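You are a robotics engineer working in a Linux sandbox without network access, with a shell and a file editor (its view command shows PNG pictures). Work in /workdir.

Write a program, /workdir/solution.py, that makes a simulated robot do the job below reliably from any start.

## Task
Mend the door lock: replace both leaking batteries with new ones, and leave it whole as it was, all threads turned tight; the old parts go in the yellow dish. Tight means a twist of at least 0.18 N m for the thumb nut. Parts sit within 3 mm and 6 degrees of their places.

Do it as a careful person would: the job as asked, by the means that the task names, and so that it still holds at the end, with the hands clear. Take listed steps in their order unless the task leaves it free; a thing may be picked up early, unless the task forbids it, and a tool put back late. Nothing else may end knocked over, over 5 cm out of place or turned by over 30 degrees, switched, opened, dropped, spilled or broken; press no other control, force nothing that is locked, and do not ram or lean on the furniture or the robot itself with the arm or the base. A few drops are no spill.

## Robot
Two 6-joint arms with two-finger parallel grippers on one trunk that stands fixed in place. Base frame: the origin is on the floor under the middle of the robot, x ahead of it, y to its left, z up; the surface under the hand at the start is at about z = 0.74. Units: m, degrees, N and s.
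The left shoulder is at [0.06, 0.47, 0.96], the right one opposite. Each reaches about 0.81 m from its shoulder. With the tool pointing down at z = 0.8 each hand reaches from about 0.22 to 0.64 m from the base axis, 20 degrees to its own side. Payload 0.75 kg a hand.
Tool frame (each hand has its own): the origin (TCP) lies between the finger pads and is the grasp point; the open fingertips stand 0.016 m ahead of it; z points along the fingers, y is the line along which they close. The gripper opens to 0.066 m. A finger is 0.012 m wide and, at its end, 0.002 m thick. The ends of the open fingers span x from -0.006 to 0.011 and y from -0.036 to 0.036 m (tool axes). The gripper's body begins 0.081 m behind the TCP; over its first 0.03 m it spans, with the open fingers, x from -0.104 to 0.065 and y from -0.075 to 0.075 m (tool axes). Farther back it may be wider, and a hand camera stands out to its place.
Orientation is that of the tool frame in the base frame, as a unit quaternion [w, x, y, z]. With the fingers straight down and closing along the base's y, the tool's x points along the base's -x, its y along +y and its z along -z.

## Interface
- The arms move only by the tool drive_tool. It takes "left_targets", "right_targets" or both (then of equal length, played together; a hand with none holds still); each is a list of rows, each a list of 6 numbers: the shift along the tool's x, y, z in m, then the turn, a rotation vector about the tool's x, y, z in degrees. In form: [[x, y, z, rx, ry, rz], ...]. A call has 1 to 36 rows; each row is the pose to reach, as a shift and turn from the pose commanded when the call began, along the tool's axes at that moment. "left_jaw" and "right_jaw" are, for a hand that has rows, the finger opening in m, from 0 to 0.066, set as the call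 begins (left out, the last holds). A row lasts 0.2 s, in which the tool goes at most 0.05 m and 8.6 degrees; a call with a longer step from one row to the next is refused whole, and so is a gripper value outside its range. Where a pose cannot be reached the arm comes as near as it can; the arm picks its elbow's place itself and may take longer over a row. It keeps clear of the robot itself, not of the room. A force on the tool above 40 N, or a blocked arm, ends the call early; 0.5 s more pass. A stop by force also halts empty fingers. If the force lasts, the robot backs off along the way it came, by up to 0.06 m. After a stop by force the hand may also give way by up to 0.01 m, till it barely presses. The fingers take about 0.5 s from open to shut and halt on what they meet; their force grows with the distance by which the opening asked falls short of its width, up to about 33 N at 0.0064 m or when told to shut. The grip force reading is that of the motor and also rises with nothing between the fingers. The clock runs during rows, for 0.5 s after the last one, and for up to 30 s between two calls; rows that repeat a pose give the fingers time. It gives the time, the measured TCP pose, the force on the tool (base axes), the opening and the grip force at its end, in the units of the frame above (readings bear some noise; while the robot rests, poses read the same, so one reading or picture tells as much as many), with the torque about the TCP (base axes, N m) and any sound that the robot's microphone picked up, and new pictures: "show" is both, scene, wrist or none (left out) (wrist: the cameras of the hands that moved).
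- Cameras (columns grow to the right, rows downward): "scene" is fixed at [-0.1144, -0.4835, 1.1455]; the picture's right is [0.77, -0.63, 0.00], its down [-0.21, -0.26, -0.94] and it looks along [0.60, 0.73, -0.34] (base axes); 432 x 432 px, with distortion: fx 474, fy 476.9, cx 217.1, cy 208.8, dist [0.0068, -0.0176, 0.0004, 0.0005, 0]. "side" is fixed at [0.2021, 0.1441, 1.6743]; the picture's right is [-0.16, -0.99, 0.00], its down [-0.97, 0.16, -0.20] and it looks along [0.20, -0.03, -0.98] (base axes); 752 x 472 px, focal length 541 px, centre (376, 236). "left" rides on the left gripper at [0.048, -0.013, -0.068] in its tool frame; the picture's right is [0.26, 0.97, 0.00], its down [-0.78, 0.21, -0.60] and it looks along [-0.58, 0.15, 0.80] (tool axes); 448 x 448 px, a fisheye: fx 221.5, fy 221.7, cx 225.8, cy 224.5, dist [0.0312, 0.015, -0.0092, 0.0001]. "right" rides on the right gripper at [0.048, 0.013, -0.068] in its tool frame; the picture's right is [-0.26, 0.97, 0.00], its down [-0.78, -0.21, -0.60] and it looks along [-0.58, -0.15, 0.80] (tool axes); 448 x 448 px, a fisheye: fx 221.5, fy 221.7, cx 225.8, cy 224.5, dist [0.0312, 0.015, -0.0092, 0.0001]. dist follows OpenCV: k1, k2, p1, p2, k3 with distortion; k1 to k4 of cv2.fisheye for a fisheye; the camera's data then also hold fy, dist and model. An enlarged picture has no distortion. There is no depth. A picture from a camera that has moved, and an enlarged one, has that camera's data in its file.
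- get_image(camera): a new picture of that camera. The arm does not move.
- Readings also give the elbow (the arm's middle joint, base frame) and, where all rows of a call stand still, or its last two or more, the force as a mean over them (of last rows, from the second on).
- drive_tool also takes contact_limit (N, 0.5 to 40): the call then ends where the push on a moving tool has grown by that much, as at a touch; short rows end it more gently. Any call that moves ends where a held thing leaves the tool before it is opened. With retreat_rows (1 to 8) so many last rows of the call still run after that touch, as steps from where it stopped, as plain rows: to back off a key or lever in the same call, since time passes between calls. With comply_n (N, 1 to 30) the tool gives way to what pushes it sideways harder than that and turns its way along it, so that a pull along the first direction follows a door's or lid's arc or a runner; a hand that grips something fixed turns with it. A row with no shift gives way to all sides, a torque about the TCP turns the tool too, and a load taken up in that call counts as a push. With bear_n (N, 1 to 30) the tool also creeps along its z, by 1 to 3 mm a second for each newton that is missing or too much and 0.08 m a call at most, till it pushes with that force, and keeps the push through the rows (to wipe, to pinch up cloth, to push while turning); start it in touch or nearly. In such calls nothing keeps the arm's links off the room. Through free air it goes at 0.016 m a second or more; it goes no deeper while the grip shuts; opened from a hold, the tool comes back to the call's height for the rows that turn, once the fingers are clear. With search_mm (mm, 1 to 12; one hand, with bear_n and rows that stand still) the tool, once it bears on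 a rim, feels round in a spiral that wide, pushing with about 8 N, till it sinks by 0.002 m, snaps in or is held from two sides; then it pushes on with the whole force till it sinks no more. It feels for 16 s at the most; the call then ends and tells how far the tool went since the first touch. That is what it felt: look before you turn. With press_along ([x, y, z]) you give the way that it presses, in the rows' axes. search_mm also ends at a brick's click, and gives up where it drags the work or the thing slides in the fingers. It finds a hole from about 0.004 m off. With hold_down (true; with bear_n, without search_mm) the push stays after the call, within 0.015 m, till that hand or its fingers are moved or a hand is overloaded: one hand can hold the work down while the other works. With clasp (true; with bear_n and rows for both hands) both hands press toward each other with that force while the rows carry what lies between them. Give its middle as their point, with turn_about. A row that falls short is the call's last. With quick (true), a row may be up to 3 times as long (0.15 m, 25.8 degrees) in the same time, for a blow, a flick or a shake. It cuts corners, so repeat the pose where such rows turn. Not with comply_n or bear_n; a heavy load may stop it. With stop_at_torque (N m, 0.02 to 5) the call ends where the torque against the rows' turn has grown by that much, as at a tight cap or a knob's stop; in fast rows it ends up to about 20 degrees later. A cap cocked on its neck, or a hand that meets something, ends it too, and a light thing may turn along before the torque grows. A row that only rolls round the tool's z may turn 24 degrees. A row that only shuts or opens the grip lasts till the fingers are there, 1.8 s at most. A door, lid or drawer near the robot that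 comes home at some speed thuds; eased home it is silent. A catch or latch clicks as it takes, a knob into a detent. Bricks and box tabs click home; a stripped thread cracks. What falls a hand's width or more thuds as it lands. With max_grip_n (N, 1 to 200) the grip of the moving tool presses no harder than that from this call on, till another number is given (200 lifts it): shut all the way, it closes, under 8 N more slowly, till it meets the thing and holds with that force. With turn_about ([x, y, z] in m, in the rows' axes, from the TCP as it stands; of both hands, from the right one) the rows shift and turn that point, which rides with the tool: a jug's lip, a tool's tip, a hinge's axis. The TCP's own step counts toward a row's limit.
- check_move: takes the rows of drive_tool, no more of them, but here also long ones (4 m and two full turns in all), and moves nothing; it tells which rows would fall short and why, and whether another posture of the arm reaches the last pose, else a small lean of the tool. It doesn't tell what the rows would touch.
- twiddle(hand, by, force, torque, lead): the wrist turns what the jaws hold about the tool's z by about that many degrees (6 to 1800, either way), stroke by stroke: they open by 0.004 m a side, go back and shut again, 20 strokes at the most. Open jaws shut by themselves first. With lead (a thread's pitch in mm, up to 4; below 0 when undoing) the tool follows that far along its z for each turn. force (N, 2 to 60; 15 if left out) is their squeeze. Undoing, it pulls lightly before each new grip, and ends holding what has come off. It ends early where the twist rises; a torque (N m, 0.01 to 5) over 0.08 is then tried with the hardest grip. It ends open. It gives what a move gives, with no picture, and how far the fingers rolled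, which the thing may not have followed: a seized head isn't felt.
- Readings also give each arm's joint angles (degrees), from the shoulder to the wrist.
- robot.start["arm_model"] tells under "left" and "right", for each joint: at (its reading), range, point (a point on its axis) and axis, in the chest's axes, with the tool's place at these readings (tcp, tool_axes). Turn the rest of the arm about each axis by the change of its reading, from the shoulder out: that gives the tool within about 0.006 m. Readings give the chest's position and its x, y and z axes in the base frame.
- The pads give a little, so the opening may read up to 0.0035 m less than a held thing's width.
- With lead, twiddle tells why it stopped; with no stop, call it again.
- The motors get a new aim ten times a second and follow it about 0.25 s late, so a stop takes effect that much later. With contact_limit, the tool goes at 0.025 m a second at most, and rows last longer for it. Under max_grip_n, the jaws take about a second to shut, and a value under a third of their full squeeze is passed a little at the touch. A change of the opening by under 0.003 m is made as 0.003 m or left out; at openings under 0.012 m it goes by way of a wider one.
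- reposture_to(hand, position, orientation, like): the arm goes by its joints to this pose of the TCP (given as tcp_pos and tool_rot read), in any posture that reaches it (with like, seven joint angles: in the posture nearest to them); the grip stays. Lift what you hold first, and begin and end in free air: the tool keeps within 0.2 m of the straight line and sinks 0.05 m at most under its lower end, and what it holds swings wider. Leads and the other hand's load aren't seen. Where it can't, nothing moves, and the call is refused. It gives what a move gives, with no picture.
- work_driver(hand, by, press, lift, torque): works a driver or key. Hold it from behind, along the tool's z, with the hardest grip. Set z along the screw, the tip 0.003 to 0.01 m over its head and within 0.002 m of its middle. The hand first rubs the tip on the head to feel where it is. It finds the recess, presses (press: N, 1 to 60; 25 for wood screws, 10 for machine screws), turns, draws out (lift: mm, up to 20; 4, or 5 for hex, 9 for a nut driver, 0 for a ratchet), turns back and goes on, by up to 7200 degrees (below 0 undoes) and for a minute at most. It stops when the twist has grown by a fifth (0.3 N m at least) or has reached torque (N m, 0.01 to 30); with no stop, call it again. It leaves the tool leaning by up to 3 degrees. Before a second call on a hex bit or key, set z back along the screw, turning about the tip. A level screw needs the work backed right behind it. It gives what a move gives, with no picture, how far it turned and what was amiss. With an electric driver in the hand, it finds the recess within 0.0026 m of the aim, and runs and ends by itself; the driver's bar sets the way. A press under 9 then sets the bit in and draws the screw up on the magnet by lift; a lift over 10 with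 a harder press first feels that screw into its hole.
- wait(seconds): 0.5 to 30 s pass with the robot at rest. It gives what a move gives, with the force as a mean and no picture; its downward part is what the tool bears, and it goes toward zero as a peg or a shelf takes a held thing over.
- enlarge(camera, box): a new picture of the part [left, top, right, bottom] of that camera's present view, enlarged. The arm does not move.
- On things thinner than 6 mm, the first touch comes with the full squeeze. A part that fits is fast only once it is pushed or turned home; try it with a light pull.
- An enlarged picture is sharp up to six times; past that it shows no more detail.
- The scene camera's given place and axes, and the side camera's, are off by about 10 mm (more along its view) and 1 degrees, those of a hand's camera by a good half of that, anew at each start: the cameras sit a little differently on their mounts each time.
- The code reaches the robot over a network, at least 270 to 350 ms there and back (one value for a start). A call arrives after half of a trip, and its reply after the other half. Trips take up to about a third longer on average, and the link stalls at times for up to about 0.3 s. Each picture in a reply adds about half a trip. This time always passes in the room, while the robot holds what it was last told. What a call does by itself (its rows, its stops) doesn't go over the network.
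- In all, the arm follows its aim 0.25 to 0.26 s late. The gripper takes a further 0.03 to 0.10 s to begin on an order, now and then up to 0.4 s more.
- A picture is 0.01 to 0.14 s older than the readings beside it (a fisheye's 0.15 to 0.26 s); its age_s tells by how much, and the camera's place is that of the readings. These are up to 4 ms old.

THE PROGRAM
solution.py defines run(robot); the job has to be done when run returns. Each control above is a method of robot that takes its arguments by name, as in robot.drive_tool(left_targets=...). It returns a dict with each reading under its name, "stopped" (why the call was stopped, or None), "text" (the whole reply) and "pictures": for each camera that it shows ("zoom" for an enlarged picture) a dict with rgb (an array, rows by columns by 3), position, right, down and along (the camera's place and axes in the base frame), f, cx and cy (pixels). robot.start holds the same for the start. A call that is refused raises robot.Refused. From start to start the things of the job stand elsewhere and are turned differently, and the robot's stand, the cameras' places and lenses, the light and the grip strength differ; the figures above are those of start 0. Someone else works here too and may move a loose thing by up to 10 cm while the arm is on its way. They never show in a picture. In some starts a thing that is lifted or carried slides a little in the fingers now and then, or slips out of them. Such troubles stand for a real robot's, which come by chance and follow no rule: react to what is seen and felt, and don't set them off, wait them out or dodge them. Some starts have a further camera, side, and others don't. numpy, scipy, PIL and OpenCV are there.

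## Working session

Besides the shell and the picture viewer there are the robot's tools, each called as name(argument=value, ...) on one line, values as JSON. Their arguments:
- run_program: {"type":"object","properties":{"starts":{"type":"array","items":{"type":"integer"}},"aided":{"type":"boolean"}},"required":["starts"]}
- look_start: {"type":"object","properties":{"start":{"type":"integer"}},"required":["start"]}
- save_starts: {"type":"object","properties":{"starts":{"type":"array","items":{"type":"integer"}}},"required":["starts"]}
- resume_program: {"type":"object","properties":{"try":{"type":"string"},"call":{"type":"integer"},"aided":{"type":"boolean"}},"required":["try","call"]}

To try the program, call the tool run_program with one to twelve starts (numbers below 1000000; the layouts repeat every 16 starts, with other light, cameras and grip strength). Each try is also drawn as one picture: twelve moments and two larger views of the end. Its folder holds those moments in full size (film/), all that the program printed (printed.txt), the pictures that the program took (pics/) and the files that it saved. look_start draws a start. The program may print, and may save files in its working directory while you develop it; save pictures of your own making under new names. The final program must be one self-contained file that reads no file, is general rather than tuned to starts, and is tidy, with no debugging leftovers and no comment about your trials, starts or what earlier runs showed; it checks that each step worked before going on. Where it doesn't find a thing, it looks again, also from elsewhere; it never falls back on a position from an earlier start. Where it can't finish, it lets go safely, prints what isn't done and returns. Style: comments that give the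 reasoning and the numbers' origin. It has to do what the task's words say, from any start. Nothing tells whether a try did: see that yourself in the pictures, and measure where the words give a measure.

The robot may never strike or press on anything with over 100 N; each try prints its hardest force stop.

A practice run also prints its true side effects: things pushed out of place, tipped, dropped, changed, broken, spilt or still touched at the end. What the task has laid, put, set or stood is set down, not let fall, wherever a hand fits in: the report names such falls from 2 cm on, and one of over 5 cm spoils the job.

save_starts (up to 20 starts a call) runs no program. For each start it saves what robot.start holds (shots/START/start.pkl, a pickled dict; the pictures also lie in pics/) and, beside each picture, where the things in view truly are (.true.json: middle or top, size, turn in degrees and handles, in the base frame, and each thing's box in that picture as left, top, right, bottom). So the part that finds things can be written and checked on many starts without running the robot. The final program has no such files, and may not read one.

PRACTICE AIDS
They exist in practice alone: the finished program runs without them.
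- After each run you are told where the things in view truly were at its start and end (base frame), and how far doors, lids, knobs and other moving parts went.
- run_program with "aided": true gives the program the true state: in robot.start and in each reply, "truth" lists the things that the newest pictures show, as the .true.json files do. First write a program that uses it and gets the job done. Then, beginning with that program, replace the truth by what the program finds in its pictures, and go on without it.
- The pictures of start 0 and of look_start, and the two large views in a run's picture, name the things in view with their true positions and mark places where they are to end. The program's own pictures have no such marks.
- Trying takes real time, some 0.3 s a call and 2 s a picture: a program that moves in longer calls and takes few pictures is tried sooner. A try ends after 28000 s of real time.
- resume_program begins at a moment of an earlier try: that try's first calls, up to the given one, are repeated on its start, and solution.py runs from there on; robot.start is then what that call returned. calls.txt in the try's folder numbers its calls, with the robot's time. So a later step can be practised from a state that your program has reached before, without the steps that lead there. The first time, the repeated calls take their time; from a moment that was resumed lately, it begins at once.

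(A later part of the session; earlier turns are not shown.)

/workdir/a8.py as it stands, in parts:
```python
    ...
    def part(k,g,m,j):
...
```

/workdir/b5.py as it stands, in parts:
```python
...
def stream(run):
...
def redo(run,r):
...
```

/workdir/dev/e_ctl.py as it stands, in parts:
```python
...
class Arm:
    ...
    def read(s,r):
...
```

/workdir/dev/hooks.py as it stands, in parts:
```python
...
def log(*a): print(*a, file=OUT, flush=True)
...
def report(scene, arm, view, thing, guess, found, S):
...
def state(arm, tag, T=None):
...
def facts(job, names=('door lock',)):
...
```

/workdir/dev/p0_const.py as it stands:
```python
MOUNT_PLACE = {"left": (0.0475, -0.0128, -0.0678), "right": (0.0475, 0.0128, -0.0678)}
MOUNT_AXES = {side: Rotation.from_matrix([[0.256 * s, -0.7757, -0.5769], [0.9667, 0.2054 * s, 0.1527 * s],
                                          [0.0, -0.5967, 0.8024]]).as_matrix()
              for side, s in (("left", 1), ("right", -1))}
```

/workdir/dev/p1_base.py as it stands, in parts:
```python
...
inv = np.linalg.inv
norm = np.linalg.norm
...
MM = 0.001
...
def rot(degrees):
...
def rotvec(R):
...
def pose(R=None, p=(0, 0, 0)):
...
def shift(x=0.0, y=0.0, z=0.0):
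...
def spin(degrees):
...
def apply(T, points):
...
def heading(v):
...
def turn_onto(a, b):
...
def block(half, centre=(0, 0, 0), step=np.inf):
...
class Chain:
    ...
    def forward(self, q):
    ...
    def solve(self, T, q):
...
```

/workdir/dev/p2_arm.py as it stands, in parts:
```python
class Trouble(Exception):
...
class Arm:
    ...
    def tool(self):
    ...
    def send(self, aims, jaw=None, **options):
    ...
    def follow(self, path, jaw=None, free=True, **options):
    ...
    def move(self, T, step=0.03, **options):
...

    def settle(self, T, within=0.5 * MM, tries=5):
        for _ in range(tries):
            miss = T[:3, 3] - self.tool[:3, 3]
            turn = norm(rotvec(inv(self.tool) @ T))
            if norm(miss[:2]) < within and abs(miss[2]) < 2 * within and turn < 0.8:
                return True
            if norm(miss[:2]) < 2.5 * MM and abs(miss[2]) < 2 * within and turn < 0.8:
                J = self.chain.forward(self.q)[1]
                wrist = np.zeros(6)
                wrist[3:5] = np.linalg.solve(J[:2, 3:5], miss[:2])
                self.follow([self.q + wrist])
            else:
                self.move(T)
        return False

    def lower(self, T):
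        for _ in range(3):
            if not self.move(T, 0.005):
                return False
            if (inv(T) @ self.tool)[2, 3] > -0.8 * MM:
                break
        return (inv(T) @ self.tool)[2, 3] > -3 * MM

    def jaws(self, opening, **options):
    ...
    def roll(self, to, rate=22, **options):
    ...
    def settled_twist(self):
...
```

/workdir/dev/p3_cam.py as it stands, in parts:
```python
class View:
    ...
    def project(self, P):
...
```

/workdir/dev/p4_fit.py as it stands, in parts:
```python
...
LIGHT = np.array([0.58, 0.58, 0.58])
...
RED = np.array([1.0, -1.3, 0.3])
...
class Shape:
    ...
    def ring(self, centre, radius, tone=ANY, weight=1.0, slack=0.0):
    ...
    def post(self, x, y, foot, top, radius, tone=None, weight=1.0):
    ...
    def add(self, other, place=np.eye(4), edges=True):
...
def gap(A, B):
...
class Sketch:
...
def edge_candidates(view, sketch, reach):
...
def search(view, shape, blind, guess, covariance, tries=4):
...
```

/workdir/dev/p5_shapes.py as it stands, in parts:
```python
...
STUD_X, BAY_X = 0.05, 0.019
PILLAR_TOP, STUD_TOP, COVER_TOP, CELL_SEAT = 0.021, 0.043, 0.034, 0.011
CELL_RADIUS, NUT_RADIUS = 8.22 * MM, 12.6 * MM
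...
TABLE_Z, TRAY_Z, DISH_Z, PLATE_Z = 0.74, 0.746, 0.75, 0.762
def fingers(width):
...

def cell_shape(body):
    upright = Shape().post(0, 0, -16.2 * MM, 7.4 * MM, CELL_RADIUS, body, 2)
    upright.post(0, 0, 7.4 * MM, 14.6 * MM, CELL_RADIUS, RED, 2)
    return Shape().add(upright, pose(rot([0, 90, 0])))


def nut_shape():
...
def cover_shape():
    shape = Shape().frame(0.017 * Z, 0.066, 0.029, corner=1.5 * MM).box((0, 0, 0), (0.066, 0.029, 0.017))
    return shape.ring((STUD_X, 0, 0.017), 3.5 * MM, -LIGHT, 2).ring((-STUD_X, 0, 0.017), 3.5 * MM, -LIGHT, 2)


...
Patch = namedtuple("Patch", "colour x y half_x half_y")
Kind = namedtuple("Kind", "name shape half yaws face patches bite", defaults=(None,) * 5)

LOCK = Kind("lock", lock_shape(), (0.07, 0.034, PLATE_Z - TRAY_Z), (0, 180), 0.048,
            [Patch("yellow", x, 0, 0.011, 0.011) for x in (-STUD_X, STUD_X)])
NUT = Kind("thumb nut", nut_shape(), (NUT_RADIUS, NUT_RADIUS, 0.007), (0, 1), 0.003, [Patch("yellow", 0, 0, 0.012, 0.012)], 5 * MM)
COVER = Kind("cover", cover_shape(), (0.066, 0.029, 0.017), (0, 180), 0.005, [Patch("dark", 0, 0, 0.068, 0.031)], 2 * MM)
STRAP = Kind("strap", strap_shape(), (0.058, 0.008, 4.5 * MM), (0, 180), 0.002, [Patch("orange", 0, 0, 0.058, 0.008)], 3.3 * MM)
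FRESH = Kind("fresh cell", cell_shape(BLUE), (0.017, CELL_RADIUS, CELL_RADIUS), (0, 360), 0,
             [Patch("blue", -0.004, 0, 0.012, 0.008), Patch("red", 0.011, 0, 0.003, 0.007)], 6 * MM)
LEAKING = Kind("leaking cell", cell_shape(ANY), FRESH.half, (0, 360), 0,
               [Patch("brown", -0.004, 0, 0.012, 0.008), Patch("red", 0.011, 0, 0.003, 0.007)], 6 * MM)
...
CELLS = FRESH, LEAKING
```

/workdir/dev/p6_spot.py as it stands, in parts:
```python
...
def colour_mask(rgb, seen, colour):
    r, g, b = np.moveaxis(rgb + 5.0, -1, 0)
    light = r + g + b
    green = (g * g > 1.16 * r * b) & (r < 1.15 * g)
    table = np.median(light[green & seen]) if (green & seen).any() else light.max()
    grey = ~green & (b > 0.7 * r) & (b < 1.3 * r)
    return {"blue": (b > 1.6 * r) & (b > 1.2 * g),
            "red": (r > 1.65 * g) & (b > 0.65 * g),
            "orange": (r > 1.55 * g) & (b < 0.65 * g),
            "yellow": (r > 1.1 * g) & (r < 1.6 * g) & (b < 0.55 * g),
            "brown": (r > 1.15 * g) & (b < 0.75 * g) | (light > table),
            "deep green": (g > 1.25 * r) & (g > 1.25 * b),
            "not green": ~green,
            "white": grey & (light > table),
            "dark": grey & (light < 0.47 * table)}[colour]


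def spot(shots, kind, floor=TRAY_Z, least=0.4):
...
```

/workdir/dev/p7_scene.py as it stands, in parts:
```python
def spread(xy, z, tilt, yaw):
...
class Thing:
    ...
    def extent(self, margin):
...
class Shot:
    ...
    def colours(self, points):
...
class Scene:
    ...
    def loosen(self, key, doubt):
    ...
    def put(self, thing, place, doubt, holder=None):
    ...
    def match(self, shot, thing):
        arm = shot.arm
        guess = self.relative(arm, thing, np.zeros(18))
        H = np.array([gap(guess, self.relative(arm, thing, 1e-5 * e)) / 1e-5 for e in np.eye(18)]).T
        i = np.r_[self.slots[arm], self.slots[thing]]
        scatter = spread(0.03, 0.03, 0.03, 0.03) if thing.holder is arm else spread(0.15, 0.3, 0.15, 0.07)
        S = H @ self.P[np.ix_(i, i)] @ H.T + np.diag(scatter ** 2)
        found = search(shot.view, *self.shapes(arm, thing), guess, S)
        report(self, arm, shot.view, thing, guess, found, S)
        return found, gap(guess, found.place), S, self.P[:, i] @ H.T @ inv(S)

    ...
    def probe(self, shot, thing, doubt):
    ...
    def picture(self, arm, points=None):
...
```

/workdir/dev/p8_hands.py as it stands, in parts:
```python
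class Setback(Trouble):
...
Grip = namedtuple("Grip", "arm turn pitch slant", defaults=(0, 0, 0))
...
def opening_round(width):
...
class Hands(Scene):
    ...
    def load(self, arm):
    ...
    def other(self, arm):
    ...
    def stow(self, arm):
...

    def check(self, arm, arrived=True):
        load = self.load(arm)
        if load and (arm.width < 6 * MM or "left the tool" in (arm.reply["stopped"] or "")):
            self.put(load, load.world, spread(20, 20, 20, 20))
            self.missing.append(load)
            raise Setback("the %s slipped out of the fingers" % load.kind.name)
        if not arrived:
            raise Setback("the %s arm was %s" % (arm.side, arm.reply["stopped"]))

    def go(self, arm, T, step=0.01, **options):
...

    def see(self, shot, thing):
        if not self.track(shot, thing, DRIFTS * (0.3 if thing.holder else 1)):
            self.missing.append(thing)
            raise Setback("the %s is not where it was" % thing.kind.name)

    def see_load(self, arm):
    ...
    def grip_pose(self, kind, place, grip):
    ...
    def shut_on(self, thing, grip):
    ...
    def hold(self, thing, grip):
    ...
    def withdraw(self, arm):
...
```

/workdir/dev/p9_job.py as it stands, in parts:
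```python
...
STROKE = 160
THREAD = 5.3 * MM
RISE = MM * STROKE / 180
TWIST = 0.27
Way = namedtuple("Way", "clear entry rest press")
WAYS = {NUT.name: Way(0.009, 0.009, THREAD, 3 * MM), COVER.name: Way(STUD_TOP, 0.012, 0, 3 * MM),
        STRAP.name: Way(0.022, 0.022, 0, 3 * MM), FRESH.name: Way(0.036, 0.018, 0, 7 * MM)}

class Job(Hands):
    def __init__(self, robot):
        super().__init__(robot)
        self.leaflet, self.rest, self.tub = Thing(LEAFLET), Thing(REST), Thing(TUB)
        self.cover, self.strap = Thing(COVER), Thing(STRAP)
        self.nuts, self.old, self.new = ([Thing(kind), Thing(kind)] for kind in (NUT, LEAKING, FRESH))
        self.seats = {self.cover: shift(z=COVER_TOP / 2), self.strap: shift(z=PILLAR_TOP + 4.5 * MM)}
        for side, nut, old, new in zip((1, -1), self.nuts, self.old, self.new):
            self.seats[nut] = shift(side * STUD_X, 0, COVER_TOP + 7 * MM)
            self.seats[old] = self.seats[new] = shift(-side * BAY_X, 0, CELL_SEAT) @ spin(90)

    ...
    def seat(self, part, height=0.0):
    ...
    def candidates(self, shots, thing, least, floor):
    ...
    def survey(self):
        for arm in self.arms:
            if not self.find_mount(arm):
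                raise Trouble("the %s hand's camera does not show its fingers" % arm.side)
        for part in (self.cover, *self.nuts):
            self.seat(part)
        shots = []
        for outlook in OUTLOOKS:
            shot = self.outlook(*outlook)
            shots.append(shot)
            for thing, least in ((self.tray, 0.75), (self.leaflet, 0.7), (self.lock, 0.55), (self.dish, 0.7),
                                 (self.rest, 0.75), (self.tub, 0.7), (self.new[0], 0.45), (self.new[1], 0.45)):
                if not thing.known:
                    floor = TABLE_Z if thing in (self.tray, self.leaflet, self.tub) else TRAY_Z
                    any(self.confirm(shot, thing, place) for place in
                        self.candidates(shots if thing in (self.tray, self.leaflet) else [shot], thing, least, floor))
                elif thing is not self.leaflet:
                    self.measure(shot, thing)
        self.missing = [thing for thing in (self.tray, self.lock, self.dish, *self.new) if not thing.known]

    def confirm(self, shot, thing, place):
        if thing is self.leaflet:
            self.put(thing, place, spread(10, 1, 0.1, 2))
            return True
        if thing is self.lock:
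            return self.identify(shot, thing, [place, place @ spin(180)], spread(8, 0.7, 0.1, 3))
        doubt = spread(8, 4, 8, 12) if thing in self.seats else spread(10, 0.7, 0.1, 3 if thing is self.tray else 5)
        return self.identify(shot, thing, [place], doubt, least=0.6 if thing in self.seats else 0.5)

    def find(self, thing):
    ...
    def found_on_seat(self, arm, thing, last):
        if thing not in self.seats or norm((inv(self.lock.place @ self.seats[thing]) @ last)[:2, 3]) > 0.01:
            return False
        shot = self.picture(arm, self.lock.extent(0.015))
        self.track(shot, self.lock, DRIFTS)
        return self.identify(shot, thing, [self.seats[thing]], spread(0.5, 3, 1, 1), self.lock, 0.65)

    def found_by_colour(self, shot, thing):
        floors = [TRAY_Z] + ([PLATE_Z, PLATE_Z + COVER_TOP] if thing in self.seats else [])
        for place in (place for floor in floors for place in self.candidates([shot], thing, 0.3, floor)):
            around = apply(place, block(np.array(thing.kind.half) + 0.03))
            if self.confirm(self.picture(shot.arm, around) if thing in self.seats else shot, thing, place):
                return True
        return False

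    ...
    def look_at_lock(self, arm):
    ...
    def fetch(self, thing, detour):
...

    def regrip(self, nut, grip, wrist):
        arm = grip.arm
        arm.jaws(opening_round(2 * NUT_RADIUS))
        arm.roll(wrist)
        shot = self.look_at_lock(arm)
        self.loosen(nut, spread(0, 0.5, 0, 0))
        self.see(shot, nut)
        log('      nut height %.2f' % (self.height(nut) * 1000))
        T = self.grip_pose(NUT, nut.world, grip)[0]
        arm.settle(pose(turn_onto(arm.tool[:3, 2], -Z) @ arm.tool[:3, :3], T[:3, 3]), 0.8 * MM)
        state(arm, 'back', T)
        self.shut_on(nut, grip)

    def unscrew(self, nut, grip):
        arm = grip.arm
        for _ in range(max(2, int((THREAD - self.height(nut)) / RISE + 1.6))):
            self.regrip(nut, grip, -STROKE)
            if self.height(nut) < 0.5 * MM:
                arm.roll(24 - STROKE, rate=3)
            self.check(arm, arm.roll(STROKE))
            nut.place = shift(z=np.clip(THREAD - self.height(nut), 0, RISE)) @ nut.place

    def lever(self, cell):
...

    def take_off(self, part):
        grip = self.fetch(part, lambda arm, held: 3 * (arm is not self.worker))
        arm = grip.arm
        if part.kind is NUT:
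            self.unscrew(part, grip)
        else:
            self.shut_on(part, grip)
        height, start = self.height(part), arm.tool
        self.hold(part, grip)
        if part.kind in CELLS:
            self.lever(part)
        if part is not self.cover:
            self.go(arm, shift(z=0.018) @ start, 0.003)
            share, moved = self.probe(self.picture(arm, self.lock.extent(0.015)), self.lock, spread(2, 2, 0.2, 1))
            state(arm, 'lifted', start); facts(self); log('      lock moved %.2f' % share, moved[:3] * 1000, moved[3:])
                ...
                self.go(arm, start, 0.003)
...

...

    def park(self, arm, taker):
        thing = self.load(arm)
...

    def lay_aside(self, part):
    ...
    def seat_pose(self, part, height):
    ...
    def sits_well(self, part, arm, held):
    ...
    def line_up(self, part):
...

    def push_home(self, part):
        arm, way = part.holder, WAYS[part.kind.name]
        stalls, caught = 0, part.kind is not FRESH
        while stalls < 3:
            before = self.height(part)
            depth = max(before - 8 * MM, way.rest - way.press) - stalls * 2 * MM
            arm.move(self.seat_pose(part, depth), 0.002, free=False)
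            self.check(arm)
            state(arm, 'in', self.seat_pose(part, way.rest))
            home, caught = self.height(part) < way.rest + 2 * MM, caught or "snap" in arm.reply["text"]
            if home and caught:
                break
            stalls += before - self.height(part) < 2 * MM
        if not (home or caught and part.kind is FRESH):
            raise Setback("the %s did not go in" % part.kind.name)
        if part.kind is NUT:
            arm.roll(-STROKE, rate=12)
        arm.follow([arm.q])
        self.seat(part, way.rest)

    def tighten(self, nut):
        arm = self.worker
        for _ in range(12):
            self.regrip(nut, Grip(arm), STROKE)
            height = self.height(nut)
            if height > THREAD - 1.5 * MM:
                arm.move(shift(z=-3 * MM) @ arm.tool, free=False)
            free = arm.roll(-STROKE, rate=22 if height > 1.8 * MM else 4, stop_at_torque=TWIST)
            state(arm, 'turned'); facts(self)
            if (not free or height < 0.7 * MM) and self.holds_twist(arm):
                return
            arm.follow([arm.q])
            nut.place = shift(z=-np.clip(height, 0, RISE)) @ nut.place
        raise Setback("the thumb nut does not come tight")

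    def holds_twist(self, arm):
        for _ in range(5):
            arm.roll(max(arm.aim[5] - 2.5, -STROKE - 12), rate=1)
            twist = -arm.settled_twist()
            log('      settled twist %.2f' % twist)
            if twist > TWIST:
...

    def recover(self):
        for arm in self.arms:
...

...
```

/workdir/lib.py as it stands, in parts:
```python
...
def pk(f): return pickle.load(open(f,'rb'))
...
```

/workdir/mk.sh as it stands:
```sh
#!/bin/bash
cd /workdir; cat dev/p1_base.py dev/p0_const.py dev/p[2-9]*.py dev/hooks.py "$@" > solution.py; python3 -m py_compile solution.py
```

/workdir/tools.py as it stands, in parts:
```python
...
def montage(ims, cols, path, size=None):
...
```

View /workdir/m.png

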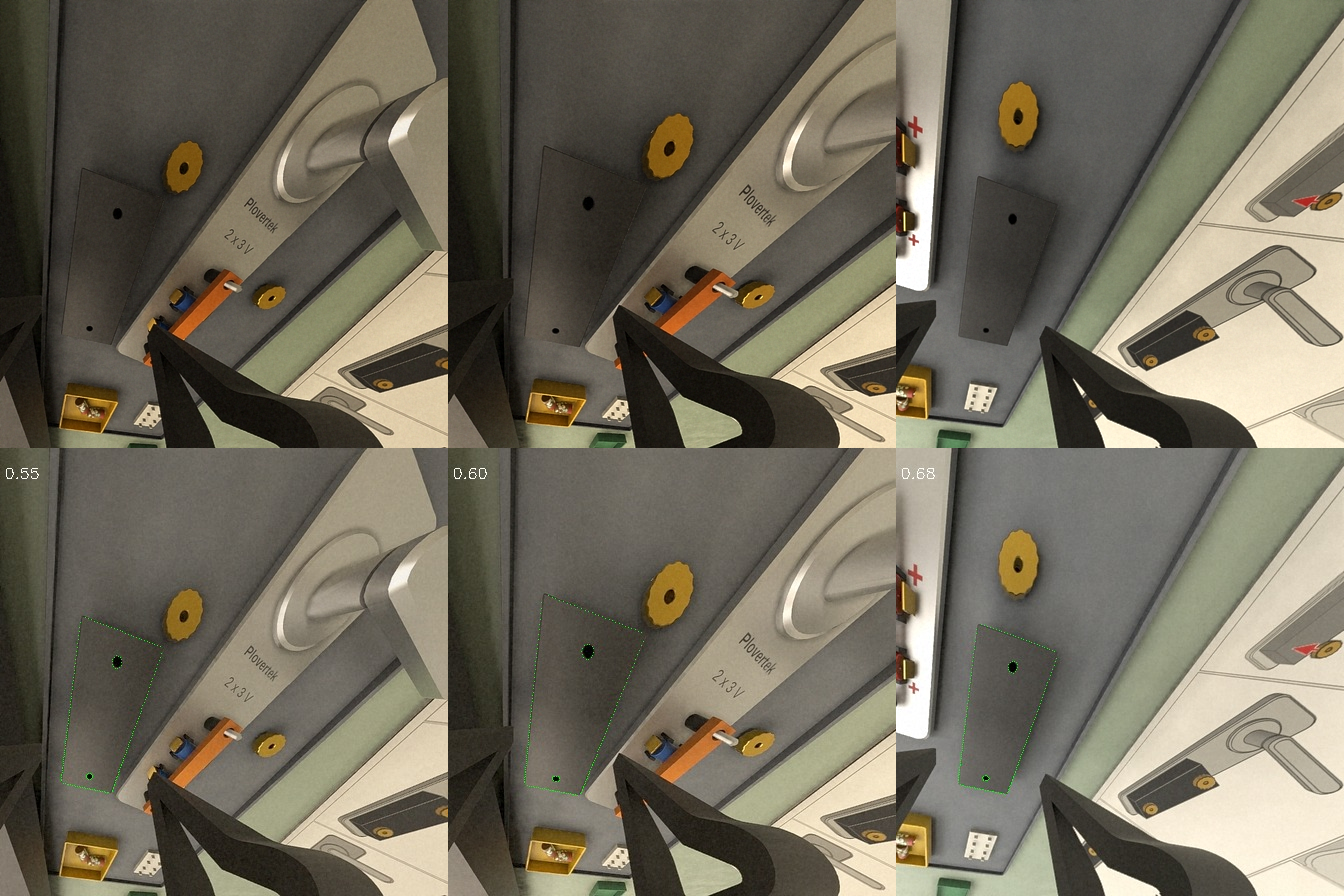

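```bash
cd /workdir; python3 - <<'EOF'
import glob,re
for f in sorted(glob.glob('runs/023_*/log.txt')):
    step=None; out={}
    for l in open(f):
        if l.startswith('STEP'): step=int(l.split()[1])
        m=re.match(r'\s+(in|lined up) #.*err \[(.*?)\].*F \[(.*?)\]',l)
        if m:
            e=[float(x) for x in m[2].split()]; F=[float(x) for x in m[3].split()]
            out.setdefault(step,[]).append('|%.1f'%(e[0]**2+e[1]**2)**.5 if m[1]!='in' else '%.1f/%.0f'%(e[2],F[2]))
        if 'snap' in l: out.setdefault(step,[]).append('S')
        m=re.match(r'\s+SEATED.*?\[(.*?)\]',l)
        if m: out[step].append('=%.1f'%float(m[1].split()[2]))
    print(f[9:15])
    for k,v in out.items(): print('   ',k,' '.join(v))
EOF
```

```text
start1
    6 |0.5 14.7/4 8.2/6 4.7/9 S 2.5/12 1.4/15 =-1.6
    7 |0.4 11.6/4 6.9/12 S 2.2/11 1.7/15 =0.5
    8 |0.4 20.0/7 19.1/13 18.9/17 18.7/20 |0.4 17.8/5 9.9/6 2.2/7 -2.1/8 =-1.9
    9 |0.1 10.1/7 9.8/13 9.4/19 -0.6/8 =-1.4
    10 |0.4 2.8/8 2.5/13 2.2/12 2.0/13 |0.3 1.0/13 =1.6
    11 |2.8 0.0/9
start2
    6 |0.7 11.8/5 5.5/8 S 1.3/11 =1.0
    7 |1.2 14.6/4 8.9/4 5.1/9 S 2.3/13 2.2/16 1.4/17 =1.0
    8 |0.4 17.6/4 11.2/5 3.4/5 -1.9/5 =-0.8
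    9 |0.1 5.1/4 -2.0/8 =-1.6
    10 |0.5 -0.7/2 =0.6
    11 |0.6 0.2/4 =0.5
start3
    6 |0.2 12.9/4 7.3/8 S 2.3/10 1.0/18 =0.6
    7 |0.2 11.1/4 5.3/10 S 2.1/18 2.1/19 1.0/21 =0.8
    8 |0.2 17.1/5 8.2/4 -0.4/5 =-0.8
    9 |0.5 9.2/7 8.5/18 -2.1/7 =-1.4
    10 |0.1 -1.2/7 =0.7
    11 |0.2 -0.7/6 =0.7
start4
    6 |0.5 14.5/6 7.4/12 S 3.5/18 2.1/22 1.5/33 =1.2
    7 |0.5 11.8/5 S 4.2/10 2.4/21 2.1/29 2.0/37 =0.8
start5
    6 |0.3 13.8/6 7.7/11 S 3.0/14 1.9/19 =0.6
    7 |0.1 11.7/5 6.8/11 S 2.9/14 2.7/20 1.7/23 =0.5
    8 |0.4 14.6/6 4.7/5 -1.4/13 =-1.1
    9 |0.3 7.6/5 -0.6/6 =-1.2
    10 |0.5 2.4/9 1.6/12 =0.4
    11 |0.1 0.2/9 =0.2
start6
    6 |0.2 13.1/6 5.1/8 S 1.2/21 =0.6
    7 |0.4 13.3/3 7.7/9 S 2.2/9 1.1/20 =0.6
    8 |0.4 17.1/4 8.2/6 -1.0/6 =-0.5
    9 |0.2 6.8/6 -1.3/8 =-0.7
    10 |0.4 -0.9/9 =1.2
    11 |1.9 0.5/7 =1.2
start7
    6 |0.2 12.7/5 7.0/9 S 1.8/11 =1.4
    7 |0.4 14.8/4 8.0/5 3.5/9 S 2.2/14 2.1/17 1.2/20 =0.5
    8 |0.5 18.7/4 11.1/6 3.7/6 -1.0/8 =-0.8
    9 |0.1 11.5/8 2.4/3 -0.2/8 =-0.0
    10 |2.5 -0.1/7 =0.8
    11 |0.3 1.4/6 =0.6
start8
    6 |0.5 12.5/6 5.3/9 S 1.3/16 =1.1
    7 |0.5 13.0/5 8.1/8 4.0/8 S 1.7/12 =1.0
    8 |0.4 18.5/5 10.1/4 1.3/3 =-0.7
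    9 |0.5 10.4/7 0.9/4 =-1.0
    10 |0.3 -0.4/10 =0.5
    11 |0.2 1.0/7 =0.1
```

```bash
cd /workdir; cp -r dev dev_old3; python3 - <<'EOF'
def sub(p,a,b):
    s=open('dev/'+p).read(); assert s.count(a)==1,(p,a,s.count(a)); open('dev/'+p,'w').write(s.replace(a,b))
# settle and wiggle
s=open('dev/p2_arm.py').read()
a=s[s.index("    def settle("):s.index("    def lower(")]
sub('p2_arm.py',a,'''    def wrist_step(self, sideways):
        step = np.zeros(6)
        step[3:5] = np.linalg.solve(self.chain.forward(self.q)[1][:2, 3:5], sideways[:2])
        return step

    def settle(self, T, within):
        for attempt in range(6):
            miss = T[:3, 3] - self.tool[:3, 3]
            upright = attempt > 2 or abs(miss[2]) < 1.6 * MM and norm(rotvec(inv(self.tool) @ T)) < 0.8
            if upright and norm(miss[:2]) < within:
                return
            if upright and norm(miss[:2]) < (2.5 + 0.5 * attempt) * MM:
                self.follow([self.q + self.wrist_step(miss)])
            else:
                self.move(T)

    def wiggle(self, radius):
        spiral = [radius * np.sin(np.pi * t) * rot([0, 0, 1080 * t]) @ X for t in np.linspace(0, 1, 30)]
        return self.send([self.aim + self.wrist_step(point) for point in spiral])

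''')
sub('p5_shapes.py',"3.5 * MM, -LIGHT, 2).ring((-STUD_X, 0, 0.017), 3.5 * MM, -LIGHT, 2)","3.5 * MM, -LIGHT, 3.5).ring((-STUD_X, 0, 0.017), 3.5 * MM, -LIGHT, 3.5)")
sub('p8_hands.py','''    def see(self, shot, thing):''','''    def lifts(self, arm):
        start = arm.tool
        self.go(arm, shift(z=0.01) @ start, 0.003)
        return arm.tool[2, 3] - start[2, 3] > 4 * MM

    def see(self, shot, thing):''')
sub('p9_job.py',"TWIST = 0.27\n","SNUG, TIGHT = 0.13, 0.27\n")
sub('p9_job.py','''                    any(self.confirm(shot, thing, place) for place in
                        self.candidates(shots if thing in (self.tray, self.leaflet) else [shot], thing, least, floor))
''','''                    large = thing in (self.tray, self.leaflet)
                    for place in self.candidates(shots if large else [shot], thing, least, floor):
                        around = shift(*place[:3, 3]) @ np.eye(4)
                        in_view = large or shot.colours(apply(around, block((thing.kind.half[0],) * 2 + (0,))))[1].all()
                        if in_view and self.confirm(shot, thing, place):
                            break
''')
sub('p9_job.py',"around = shift(*place[:3, 3]) @ np.eye(4)\n                        in_view = large or shot.colours(apply(around, block((thing.kind.half[0],) * 2 + (0,))))[1].all()",
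"in_view = large or shot.colours(block(thing.kind.half[0] * (X + Y), place[:3, 3]))[1].all()")
sub('p9_job.py',"doubt = spread(8, 4, 8, 12) if thing in self.seats else","high = place[2, 3] - thing.kind.half[2] > DISH_Z\n        doubt = spread(8, 12 if high else 4, 8, 12) if thing in self.seats else")
sub('p9_job.py',"floors = [TRAY_Z] + ([PLATE_Z, PLATE_Z + COVER_TOP] if thing in self.seats else [])","floors = ([PLATE_Z + COVER_TOP, PLATE_Z] if thing in self.seats else []) + [TRAY_Z]")
s=open('dev/p9_job.py').read()
a=s[s.index("    def regrip("):s.index("    def unscrew(")]
sub('p9_job.py',a,'''    def regrip(self, nut, grip, wrist, along_pad=0.0):
        arm = grip.arm
        arm.jaws(opening_round(2 * NUT_RADIUS))
        arm.roll(wrist)
        shot = self.look_at_lock(arm)
        self.loosen(nut, spread(0, 0.5, 0, 0))
        self.see(shot, nut)
        log('      nut height %.2f' % (self.height(nut) * 1000))
        T = pose(turn_onto(arm.tool[:3, 2], -Z) @ arm.tool[:3, :3], self.grip_pose(NUT, nut.world, grip)[0][:3, 3]) @ shift(-along_pad)
        arm.settle(T, 0.8 * MM)
        state(arm, 'back', T)
        self.shut_on(nut, grip)

    def turn(self, arm, wrist, **options):
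        free = arm.roll(wrist, **options)
        state(arm, 'turned'); facts(self)
        if arm.width < NUT_RADIUS:
            raise Setback("the fingers have come off the thumb nut")
        return free

''')
sub('p9_job.py','''                arm.roll(24 - STROKE, rate=3)
            self.check(arm, arm.roll(STROKE))
''','''                self.turn(arm, 24 - STROKE, rate=3)
            self.check(arm, self.turn(arm, STROKE))
''')
s=open('dev/p9_job.py').read()
a=s[s.index("    def take_off("):s.index("    def park(")]
sub('p9_job.py',a,'''    def comes_free(self, part):
        arm = part.holder
        if not self.lifts(arm):
            return False
        if part is self.cover:
            return True
        self.lifts(arm)
        share, moved = self.probe(self.picture(arm, self.lock.extent(0.015)), self.lock, spread(2, 2, 0.2, 1))
        state(arm, 'lifted'); facts(self); log('      lock moved %.2f' % share, moved[:3] * 1000, moved[3:])
        return share > 0.5 and moved[2] < 5 * MM

    def take_off(self, part):
        grip = self.fetch(part, lambda arm, held: 3 * (arm is not self.worker))
        arm = grip.arm
        if part.kind is NUT:
            self.unscrew(part, grip)
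        else:
            self.shut_on(part, grip)
        height, start = self.height(part), arm.tool
        self.hold(part, grip)
        if part.kind in CELLS:
            self.lever(part)
        if not self.comes_free(part):
            self.go(arm, start, 0.003)
            self.seat(part, height)
            raise Setback("the %s has not come off" % part.kind.name)
        self.go(arm, shift(z=0.05 if part is self.cover else 0.04) @ start, 0.005)

    def pick(self, thing, detour):
        if thing.holder is self.lock:
            self.take_off(thing)
        elif not isinstance(thing.holder, Arm):
            grip = self.fetch(thing, detour)
            self.shut_on(thing, grip)
            self.hold(thing, grip)
            if not self.lifts(grip.arm):
                self.lose(thing)
                raise Setback("the %s is caught on something" % thing.kind.name)
            self.go(grip.arm, shift(z=0.015) @ grip.arm.tool)
        arm = thing.holder
        self.stow(self.other(arm))
        self.see_load(arm)
        return arm

''')
sub('p8_hands.py','''            self.put(load, load.world, spread(20, 20, 20, 20))
            self.missing.append(load)
''','''            self.lose(load)
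''')
sub('p8_hands.py','''    def check(self, arm''','''    def lose(self, thing):
        self.put(thing, thing.world, spread(20, 20, 20, 20))
        self.missing.append(thing)

    def check(self, arm''')
s=open('dev/p9_job.py').read()
a=s[s.index("    def push_home("):s.index("    def recover(")]
sub('p9_job.py',a,'''    def push_home(self, part):
        arm, way = part.holder, WAYS[part.kind.name]
        stalls, caught = 0, part.kind is not FRESH
        while stalls < 3:
            before = self.height(part)
            depth = max(before - 8 * MM, way.rest - way.press) - stalls * 2 * MM
            arm.move(self.seat_pose(part, depth), 0.002, free=False)
            state(arm, 'in', self.seat_pose(part, way.rest))
            stalled = before - self.height(part) < 2 * MM
            if stalled and part.kind is not FRESH and self.height(part) > way.rest + way.slack:
                arm.wiggle((3 + stalls) * MM)
                state(arm, 'wiggled', self.seat_pose(part, way.rest))
            self.check(arm)
            home, caught = self.height(part) < way.rest + way.slack, caught or "snap" in arm.reply["text"]
            if home and caught:
                break
            stalls += stalled
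        if not (home or caught and part.kind is FRESH):
            raise Setback("the %s did not go in" % part.kind.name)
        self.seat(part, way.rest)
        if part.kind is NUT:
            self.turn(arm, -STROKE, rate=12)
        arm.follow([arm.q])

    def tighten(self, nut):
        arm = self.worker
        for _ in range(12):
            self.regrip(nut, Grip(arm), STROKE)
            height = self.height(nut)
            if height > THREAD - 1.5 * MM:
                arm.move(shift(z=-3 * MM) @ arm.tool, free=False)
            free = self.turn(arm, -STROKE, rate=22 if height > 1.8 * MM else 6, stop_at_torque=SNUG)
            arm.follow([arm.q])
            if free:
                nut.place = shift(z=-np.clip(height, 0, RISE)) @ nut.place
            elif self.comes_tight(nut):
                return
        raise Setback("the thumb nut does not come tight")

    def comes_tight(self, nut):
        arm = self.worker
        self.regrip(nut, Grip(arm), STROKE, 2.5 * MM)
        if self.turn(arm, STROKE - 60, rate=3, stop_at_torque=TIGHT):
            return False
        for _ in range(6):
            self.turn(arm, arm.aim[5] - 2.5, rate=1)
            twist = -arm.settled_twist()
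            log('      settled twist %.2f' % twist)
            if twist > TIGHT:
                return True
        return False

    def put_on(self, part):
        arm = self.worker
        for _ in range(4):
            holder = self.pick(part, lambda arm, held: 2.5 * (not self.sits_well(part, arm, held)) + (arm is not self.worker))
            if self.sits_well(part, holder, part.place):
                self.line_up(part)
                return self.push_home(part)
            self.park(holder, arm)
        raise Trouble("the %s cannot be taken square" % part.kind.name)

    def install(self, part):
        arm = self.worker
        if part.kind is NUT and part.holder is self.lock:
            self.fetch(part, lambda arm, held: 9 * (arm is not self.worker))
        else:
            self.put_on(part)
        if part.kind is NUT:
            self.tighten(part)
        self.withdraw(arm)
        self.seat(part)
        arm.jaws(0.066)
        share, off = self.probe(self.look_at_lock(arm), part, spread(0.5, 2, 2, 1))
        log('      SEATED', part.kind.name, '%.2f' % share, off[:3] * 1000, off[3:])
        if share < 0.55 or off[2] > 2.5 * MM or norm(off[3:5]) > 5:
            self.find(part)
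            self.lay_aside(part)
            raise Setback("the %s did not sit in its place" % part.kind.name)

''')
sub('p9_job.py','''Way = namedtuple("Way", "clear entry rest press")
WAYS = {NUT.name: Way(0.009, 0.009, THREAD, 3 * MM), COVER.name: Way(STUD_TOP, 0.012, 0, 3 * MM),
        STRAP.name: Way(0.022, 0.022, 0, 3 * MM), FRESH.name: Way(0.036, 0.018, 0, 7 * MM)}''','''Way = namedtuple("Way", "clear entry rest press slack")
WAYS = {NUT.name: Way(0.009, 0.009, THREAD, 3 * MM, 1.7 * MM), COVER.name: Way(STUD_TOP, 0.012, 0, 3 * MM, 2 * MM),
        STRAP.name: Way(0.022, 0.022, 0, 3 * MM, 2 * MM), FRESH.name: Way(0.036, 0.018, 0, 7 * MM, 2.4 * MM)}''')
EOF
./mk.sh dev/r3.py; grep -n "settle(" dev/p*.py
```

```text
dev/p2_arm.py:140:    def settle(self, T, within):
dev/p8_hands.py:161:        arm.settle(T @ shift(z=-0.02), 0.7 * MM)
dev/p9_job.py:159:        arm.settle(T, 0.8 * MM)
dev/p9_job.py:299:            arm.settle(self.seat_pose(part, height), within)
dev/p9_job.py:306:        arm.settle(self.seat_pose(part, height), 0.5 * MM)
```

```bash
cd /workdir; python3 - <<'EOF'
def sub(p,a,b):
    s=open('dev/'+p).read(); assert s.count(a)==1,(p,a,s.count(a)); open('dev/'+p,'w').write(s.replace(a,b))
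sub('p9_job.py','''        if part is self.cover:
            for inner in (self.strap, *self.old):
                self.seat(inner)
''','')
sub('p9_job.py',"for part in (self.cover, *self.nuts):\n            self.seat(part)","for part in (*self.nuts, self.cover, self.strap, *self.old):\n            self.seat(part)")
s=open('dev/p9_job.py').read()
a=s[s.index("    def comes_tight("):s.index("    def put_on(")]
sub('p9_job.py',a,'''    def comes_tight(self, nut):
        arm, twists = self.worker, []
        self.regrip(nut, Grip(arm), STROKE, 2.5 * MM)
        stopped = not self.turn(arm, STROKE - 60, rate=3, stop_at_torque=TIGHT)
        for _ in range(6):
            self.turn(arm, arm.aim[5] - 2.5, rate=1)
            twists.append(-arm.settled_twist())
            log('      settled twist %.2f' % twists[-1])
            if stopped and twists[-1] > TIGHT:
                return True
        return np.mean(twists[2:]) > 0.24

''')
sub('p9_job.py','''        raise Setback("the thumb nut does not come tight")''','''        self.started = None
        raise Setback("the thumb nut does not come tight")''')
sub('p9_job.py','''        if part.kind is NUT and part.holder is self.lock:
''','''        if part is self.started and part.holder is self.lock:
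''')
sub('p9_job.py','''        if part.kind is NUT:
            self.turn(arm, -STROKE, rate=12)
''','''        if part.kind is NUT:
            self.started = part
            self.turn(arm, -STROKE, rate=12)
''')
sub('p9_job.py','''            self.find(part)
            self.lay_aside(part)
            raise Setback("the %s did not sit''','''            self.started = None
            self.missing.append(part)
            raise Setback("the %s does not sit''')
sub('p9_job.py','''        self.cover, self.strap = Thing(COVER), Thing(STRAP)
''','''        self.cover, self.strap, self.started = Thing(COVER), Thing(STRAP), None
''')
EOF
./mk.sh dev/r3.py; cat > b7.py <<'EOF'
from b5 import *
import b5
for s in (3,2,8):
    run='runs/023_start%d'%s; out=[]
    for r in stream(run):
        if r['kind']=='cover':
            v,o,b,f=redo(run,r); out.append('#%d %.2f>%.2f(%.1f)'%(r['n'],r['share'],f.share,1000*norm(gap(r['found'],f.place)[:3])))
    print(run,' '.join(out))
# empty-seat false positives
for s in (1,2,3,5,6,7,8):
    run='runs/023_start%d'%s; L=open(run+'/log.txt').read()
    import re
    ck={int(a):int(b) for a,b in re.findall(r'CHECKPOINT (\d+) call (\d+)',L)}
    rs=[r for r in stream(run) if r['kind']=='lock' and ck[5]<r['n']<ck[6]][:1]
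    for r in rs:
        view=View(pk('%s/raw_%04d.pkl'%(run,r['n']))); out=[]
        blind=Shape().add(fingers(r['width']),inv(r['mount']),False).add(LOCK.shape,r['found'],False)
        for kind,seat in ((LEAKING,shift(-BAY_X,0,CELL_SEAT)@spin(90)),(LEAKING,shift(BAY_X,0,CELL_SEAT)@spin(90)),(FRESH,shift(-BAY_X,0,CELL_SEAT)@spin(90)),(STRAP,shift(z=.0255)),(COVER,shift(z=.017)),(NUT,shift(.05,0,.041))):
            f=search(view,kind.shape,blind,r['found']@seat,np.diag(np.array([.5e-3,.5e-3,3e-3,1,1,1])**2)); out.append('%s %.2f'%(kind.name,f.share))
        print(s,out)
EOF
python3 b7.py
```

```text
runs/023_start3 #149 0.85>0.84(0.0) #154 0.81>0.75(0.1) #156 0.69>0.67(0.1) #161 0.60>0.61(0.5) #388 0.55>0.60(0.1) #390 0.60>0.60(0.3) #396 0.71>0.70(0.1) #401 0.75>0.73(0.0) #403 0.83>0.81(0.0) #411 0.85>0.84(0.0)
runs/023_start2 #157 0.76>0.72(0.0) #166 0.82>0.80(0.0) #168 0.85>0.84(0.0) #173 0.71>0.75(0.0) #406 0.68>0.72(0.0) #408 0.74>0.78(0.0) #416 0.80>0.79(0.0) #421 0.78>0.75(0.0) #425 0.89>0.88(0.0) #432 0.79>0.77(0.0)
runs/023_start8 #139 0.68>0.66(0.0) #145 0.81>0.79(0.0) #147 0.88>0.88(0.0) #154 0.79>0.82(0.0) #375 0.73>0.77(0.1) #377 0.78>0.81(0.0) #386 0.83>0.82(0.0) #390 0.82>0.78(0.0) #393 0.88>0.88(0.0) #402 0.67>0.66(0.1)
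1 ['leaking cell 0.36', 'leaking cell 0.73', 'fresh cell 0.17', 'strap 0.11', 'cover 0.27', 'thumb nut 0.07']
2 ['leaking cell 0.50', 'leaking cell 0.67', 'fresh cell 0.04', 'strap 0.05', 'cover 0.41', 'thumb nut 0.02']
3 ['leaking cell 0.33', 'leaking cell 0.71', 'fresh cell 0.05', 'strap 0.06', 'cover 0.28', 'thumb nut 0.05']
5 ['leaking cell 0.45', 'leaking cell 0.77', 'fresh cell 0.13', 'strap 0.07', 'cover 0.30', 'thumb nut 0.02']
6 ['leaking cell 0.46', 'leaking cell 0.76', 'fresh cell 0.02', 'strap 0.08', 'cover 0.28', 'thumb nut 0.04']
7 ['leaking cell 0.44', 'leaking cell 0.80', 'fresh cell 0.12', 'strap 0.08', 'cover 0.32', 'thumb nut 0.10']
8 ['leaking cell 0.40', 'leaking cell 0.67', 'fresh cell 0.03', 'strap 0.05', 'cover 0.29', 'thumb nut 0.03']
```

```bash
cd /workdir; grep  "leaking cell share 0.\(5\|6[0-5]\)" runs/023_start*/log.txt | cut -c6-110; cat > b8.py <<'EOF'
from b5 import *
ims=[]
for s,n in ((4,185),(4,235),(1,None),(3,None)):
    run='runs/023_start%d'%s
    rs=[r for r in stream(run) if r['kind']=='leaking cell']
    r=[r for r in rs if r['n']==n][0] if n else min(rs,key=lambda r:r['share'])
    v,o,b,f=redo(run,r); c=v.project(f.place[:3,3]).astype(int); h=60
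    sk=Sketch(v,o,f.place,b); off,mer=edge_candidates(v,sk,2); good=(mer*(np.abs(off)<1.5)).max(1)
    im=cv2.resize(np.clip((v.rgb/255.)**.75*255,0,255).astype('u1'),None,fx=3,fy=3,interpolation=cv2.INTER_CUBIC)
    for u,g in zip(sk.pixels,good): cv2.circle(im,tuple(np.round((u+.5)*3-.5).astype(int)),2,(int(255*(1-g)),int(255*g),0),-1)
    ims.append(np.pad(im,((200,200),(200,200),(0,0)))[200+3*(c[1]-h):200+3*(c[1]+h),200+3*(c[0]-h):200+3*(c[0]+h)].copy()); print(f.share)
montage(ims,4,'m.png')
EOF
python3 b8.py
```

```text
023_start1/log.txt:   see #184 l leaking cell share 0.62 n 60 chi 1 moved [0.8 0.1 0.1] [-0.   0.   0.2]
023_start2/log.txt:   see #264 l leaking cell share 0.65 n 74 chi 7 moved [0.7 1.5 2.9] [ 0.   0.2 -0.4]
023_start3/log.txt:   see #205 l leaking cell share 0.65 n 74 chi 4 moved [ 0.1 -2.   2.5] [-0.2  0.3 -0.
023_start3/log.txt:   see #226 l leaking cell share 0.61 n 74 chi 7 moved [1.  2.5 3. ] [ 0.   0.1 -1.1]
023_start4/log.txt:   see #185 l leaking cell share 0.57 n 59 chi 1 moved [ 0.7 -0.2  0.3] [ 0.  -0.  -0.
023_start4/log.txt:   see #235 l leaking cell share 0.64 n 74 chi 21 moved [ 2.3 -2.2  5.4] [-0.2 -0.3 -0
0.568985742562825
0.6392786537236486
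0.622941535228991
0.6135372300138431
```

View /workdir/m.png

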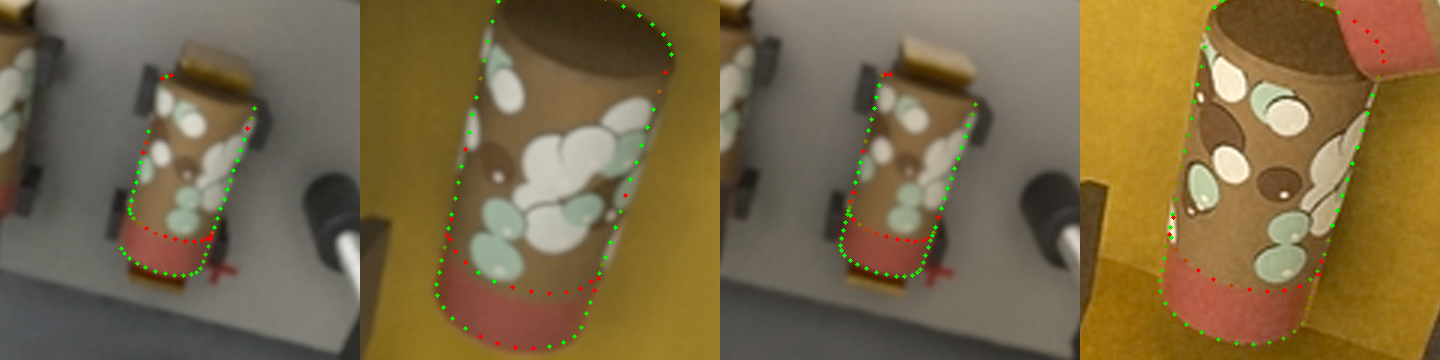

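```bash
cd /workdir; python3 - <<'EOF'
def sub(p,a,b):
    s=open('dev/'+p).read(); assert s.count(a)==1,(p,a,s.count(a)); open('dev/'+p,'w').write(s.replace(a,b))
sub('p5_shapes.py','''def cell_shape(body):
    upright = Shape().post(0, 0, -16.2 * MM, 7.4 * MM, CELL_RADIUS, body, 2)
    upright.post(0, 0, 7.4 * MM, 14.6 * MM, CELL_RADIUS, RED, 2)
''','''def cell_shape(body):
    upright = Shape().post(0, 0, -16.2 * MM, 7.4 * MM if body.any() else 14.6 * MM, CELL_RADIUS, body, 2)
    upright.post(0, 0, 7.4 * MM, 14.6 * MM, CELL_RADIUS, RED, 2)
    if not body.any():
        upright.ring(7.4 * MM * Z, CELL_RADIUS, RED, 2).rows[-1][:, 6:9] = Z
''')
sub('p5_shapes.py','"name shape half yaws face patches bite", defaults=(None,) * 5)','"name shape half yaws face patches bite crisp", defaults=(None,) * 5 + (1.0,))')
sub('p5_shapes.py','0.068, 0.031)], 2 * MM)','0.068, 0.031)], 2 * MM, 0.75)')
sub('p7_scene.py','''        report(self''','''        found = found._replace(share=found.share / thing.kind.crisp)
        report(self''')
EOF
cat > b9.py <<'EOF'
from b5 import *
for s in (1,3,4,6):
    run='runs/023_start%d'%s; out=[]
    for r in stream(run):
        if r['kind']=='leaking cell':
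            v,o,b,f=redo(run,r); out.append('%.2f>%.2f(%.1f)'%(r['share'],f.share,1000*norm(gap(r['found'],f.place)[:3])))
    print(run,' '.join(out))
EOF
python3 b9.py; python3 b7.py | tail -7 | cut -c1-50
```

```text
runs/023_start1 0.62>0.72(0.4) 0.66>0.66(0.6) 0.75>0.83(0.3) 0.75>0.76(0.0) 0.73>0.76(0.4) 0.73>0.78(0.6) 0.66>0.69(0.3) 0.70>0.70(0.8)
runs/023_start3 0.69>0.77(0.3) 0.76>0.70(0.1) 0.73>0.77(0.1) 0.65>0.76(0.1) 0.73>0.77(0.3) 0.73>0.67(0.1) 0.77>0.70(0.1) 0.61>0.69(0.0)
runs/023_start4 0.57>0.71(0.3) 0.71>0.73(0.1) 0.69>0.69(0.2) 0.69>0.79(0.1) 0.74>0.76(0.3) 0.83>0.80(0.2) 0.79>0.72(0.2) 0.64>0.78(1.8)
runs/023_start6 0.73>0.79(0.2) 0.78>0.83(0.1) 0.76>0.78(0.1) 0.76>0.80(0.1) 0.74>0.84(0.2) 0.73>0.82(0.1) 0.66>0.79(0.1) 0.72>0.79(0.1)
1 ['leaking cell 0.42', 'leaking cell 0.79', 'fres
2 ['leaking cell 0.34', 'leaking cell 0.76', 'fres
3 ['leaking cell 0.32', 'leaking cell 0.77', 'fres
5 ['leaking cell 0.36', 'leaking cell 0.78', 'fres
6 ['leaking cell 0.26', 'leaking cell 0.82', 'fres
7 ['leaking cell 0.42', 'leaking cell 0.83', 'fres
8 ['leaking cell 0.27', 'leaking cell 0.75', 'fres
```

```bash
cd /workdir; python3 - <<'EOF'
def sub(p,a,b):
    s=open('dev/'+p).read(); assert s.count(a)==1,(p,a,s.count(a)); open('dev/'+p,'w').write(s.replace(a,b))
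sub('p6_spot.py','''"brown": (r > 1.15 * g) & (b < 0.75 * g) | (light > table),''','''"brown": (r > 1.1 * g) & (r < 1.65 * g) & (b > 0.42 * g) & (b < 0.85 * g),''')
sub('p9_job.py',"self.lock, 0.65)","self.lock, 0.6)")
EOF
cat > b10.py <<'EOF'
from b5 import *
class FakeArm:
    def __init__(s,side,C): s.mount=pose(MOUNT_AXES[side],MOUNT_PLACE[side]); s.C=C; s.q=0; s.width=.066
    def tool_at(s,q): return s.C@inv(s.mount)
def cam(p): return pose(np.c_[p['right'],p['down'],p['along']],p['position'])
def shot_of(f,side='left'):
    p=pk(f); return Shot(FakeArm(side,cam(p)),View(p))
if __name__=='__main__':
  for run,n0 in (('023_start4',329),('023_start1',590),('023_start6',467)):
    for f in sorted(glob.glob('runs/%s/raw_*.pkl'%run)):
        n=int(f[-8:-4])
        if n>=n0 and pk(f).get('model')=='fisheye':
            sh=shot_of(f)
            print(run,n)
            for k in (LEAKING,COVER,STRAP):
                print('   ',k.name,[('%.2f'%s,tuple(int(v) for v in p[:2,3]*1000),int(heading(p[:2,0]))) for s,p in spot([sh],k,TRAY_Z,.25)])
EOF
python3 b10.py
```

```text
023_start4 332
    leaking cell []
    cover [('0.62', (177, 532), 69), ('0.49', (448, 218), 139)]
    strap [('0.30', (326, 10), 130)]
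023_start4 334
    leaking cell [('0.35', (390, 243), 107), ('0.34', (414, 281), 80), ('0.27', (405, 73), 121)]
    cover [('0.67', (472, 187), 91), ('0.30', (662, 113), 21), ('0.25', (592, -56), 177)]
    strap []
023_start4 336
    leaking cell []
    cover [('0.88', (441, 191), 80)]
    strap []
023_start4 338
    leaking cell [('0.42', (392, 294), 148), ('0.28', (371, 256), 134)]
    cover [('0.85', (472, 210), 86)]
    strap []
023_start4 341
    leaking cell [('0.52', (393, 79), -36), ('0.47', (357, 11), -9), ('0.33', (394, 248), 175), ('0.26', (380, 227), 107)]
    cover [('0.59', (472, 175), 86), ('0.49', (549, -355), 161), ('0.41', (596, 125), 113), ('0.36', (522, -14), 21)]
    strap []
023_start4 343
    leaking cell []
    cover [('0.63', (476, 183), 91), ('0.26', (712, 70), 102)]
    strap []
023_start1 595
    leaking cell [('0.28', (313, -143), 13)]
    cover [('0.43', (386, 70), 107), ('0.35', (646, 74), 161)]
    strap [('0.65', (338, -233), 177)]
023_start1 637
    leaking cell []
    cover [('0.55', (448, 113), 123), ('0.36', (623, 51), 37)]
    strap []
023_start1 662
    leaking cell []
    cover [('0.57', (445, 109), 118), ('0.31', (538, 311), 59)]
    strap []
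023_start1 688
    leaking cell []
    cover [('0.59', (437, 113), 118), ('0.32', (534, 303), 64), ('0.25', (658, 74), 0)]
    strap []
023_start6 470
    leaking cell []
    cover []
    strap []
023_start6 476
    leaking cell [('0.25', (280, -38), -171)]
    cover [('0.45', (301, 202), 107), ('0.42', (193, 187), 64), ('0.28', (600, 78), 80), ('0.25', (603, 241), 156)]
    strap []
```

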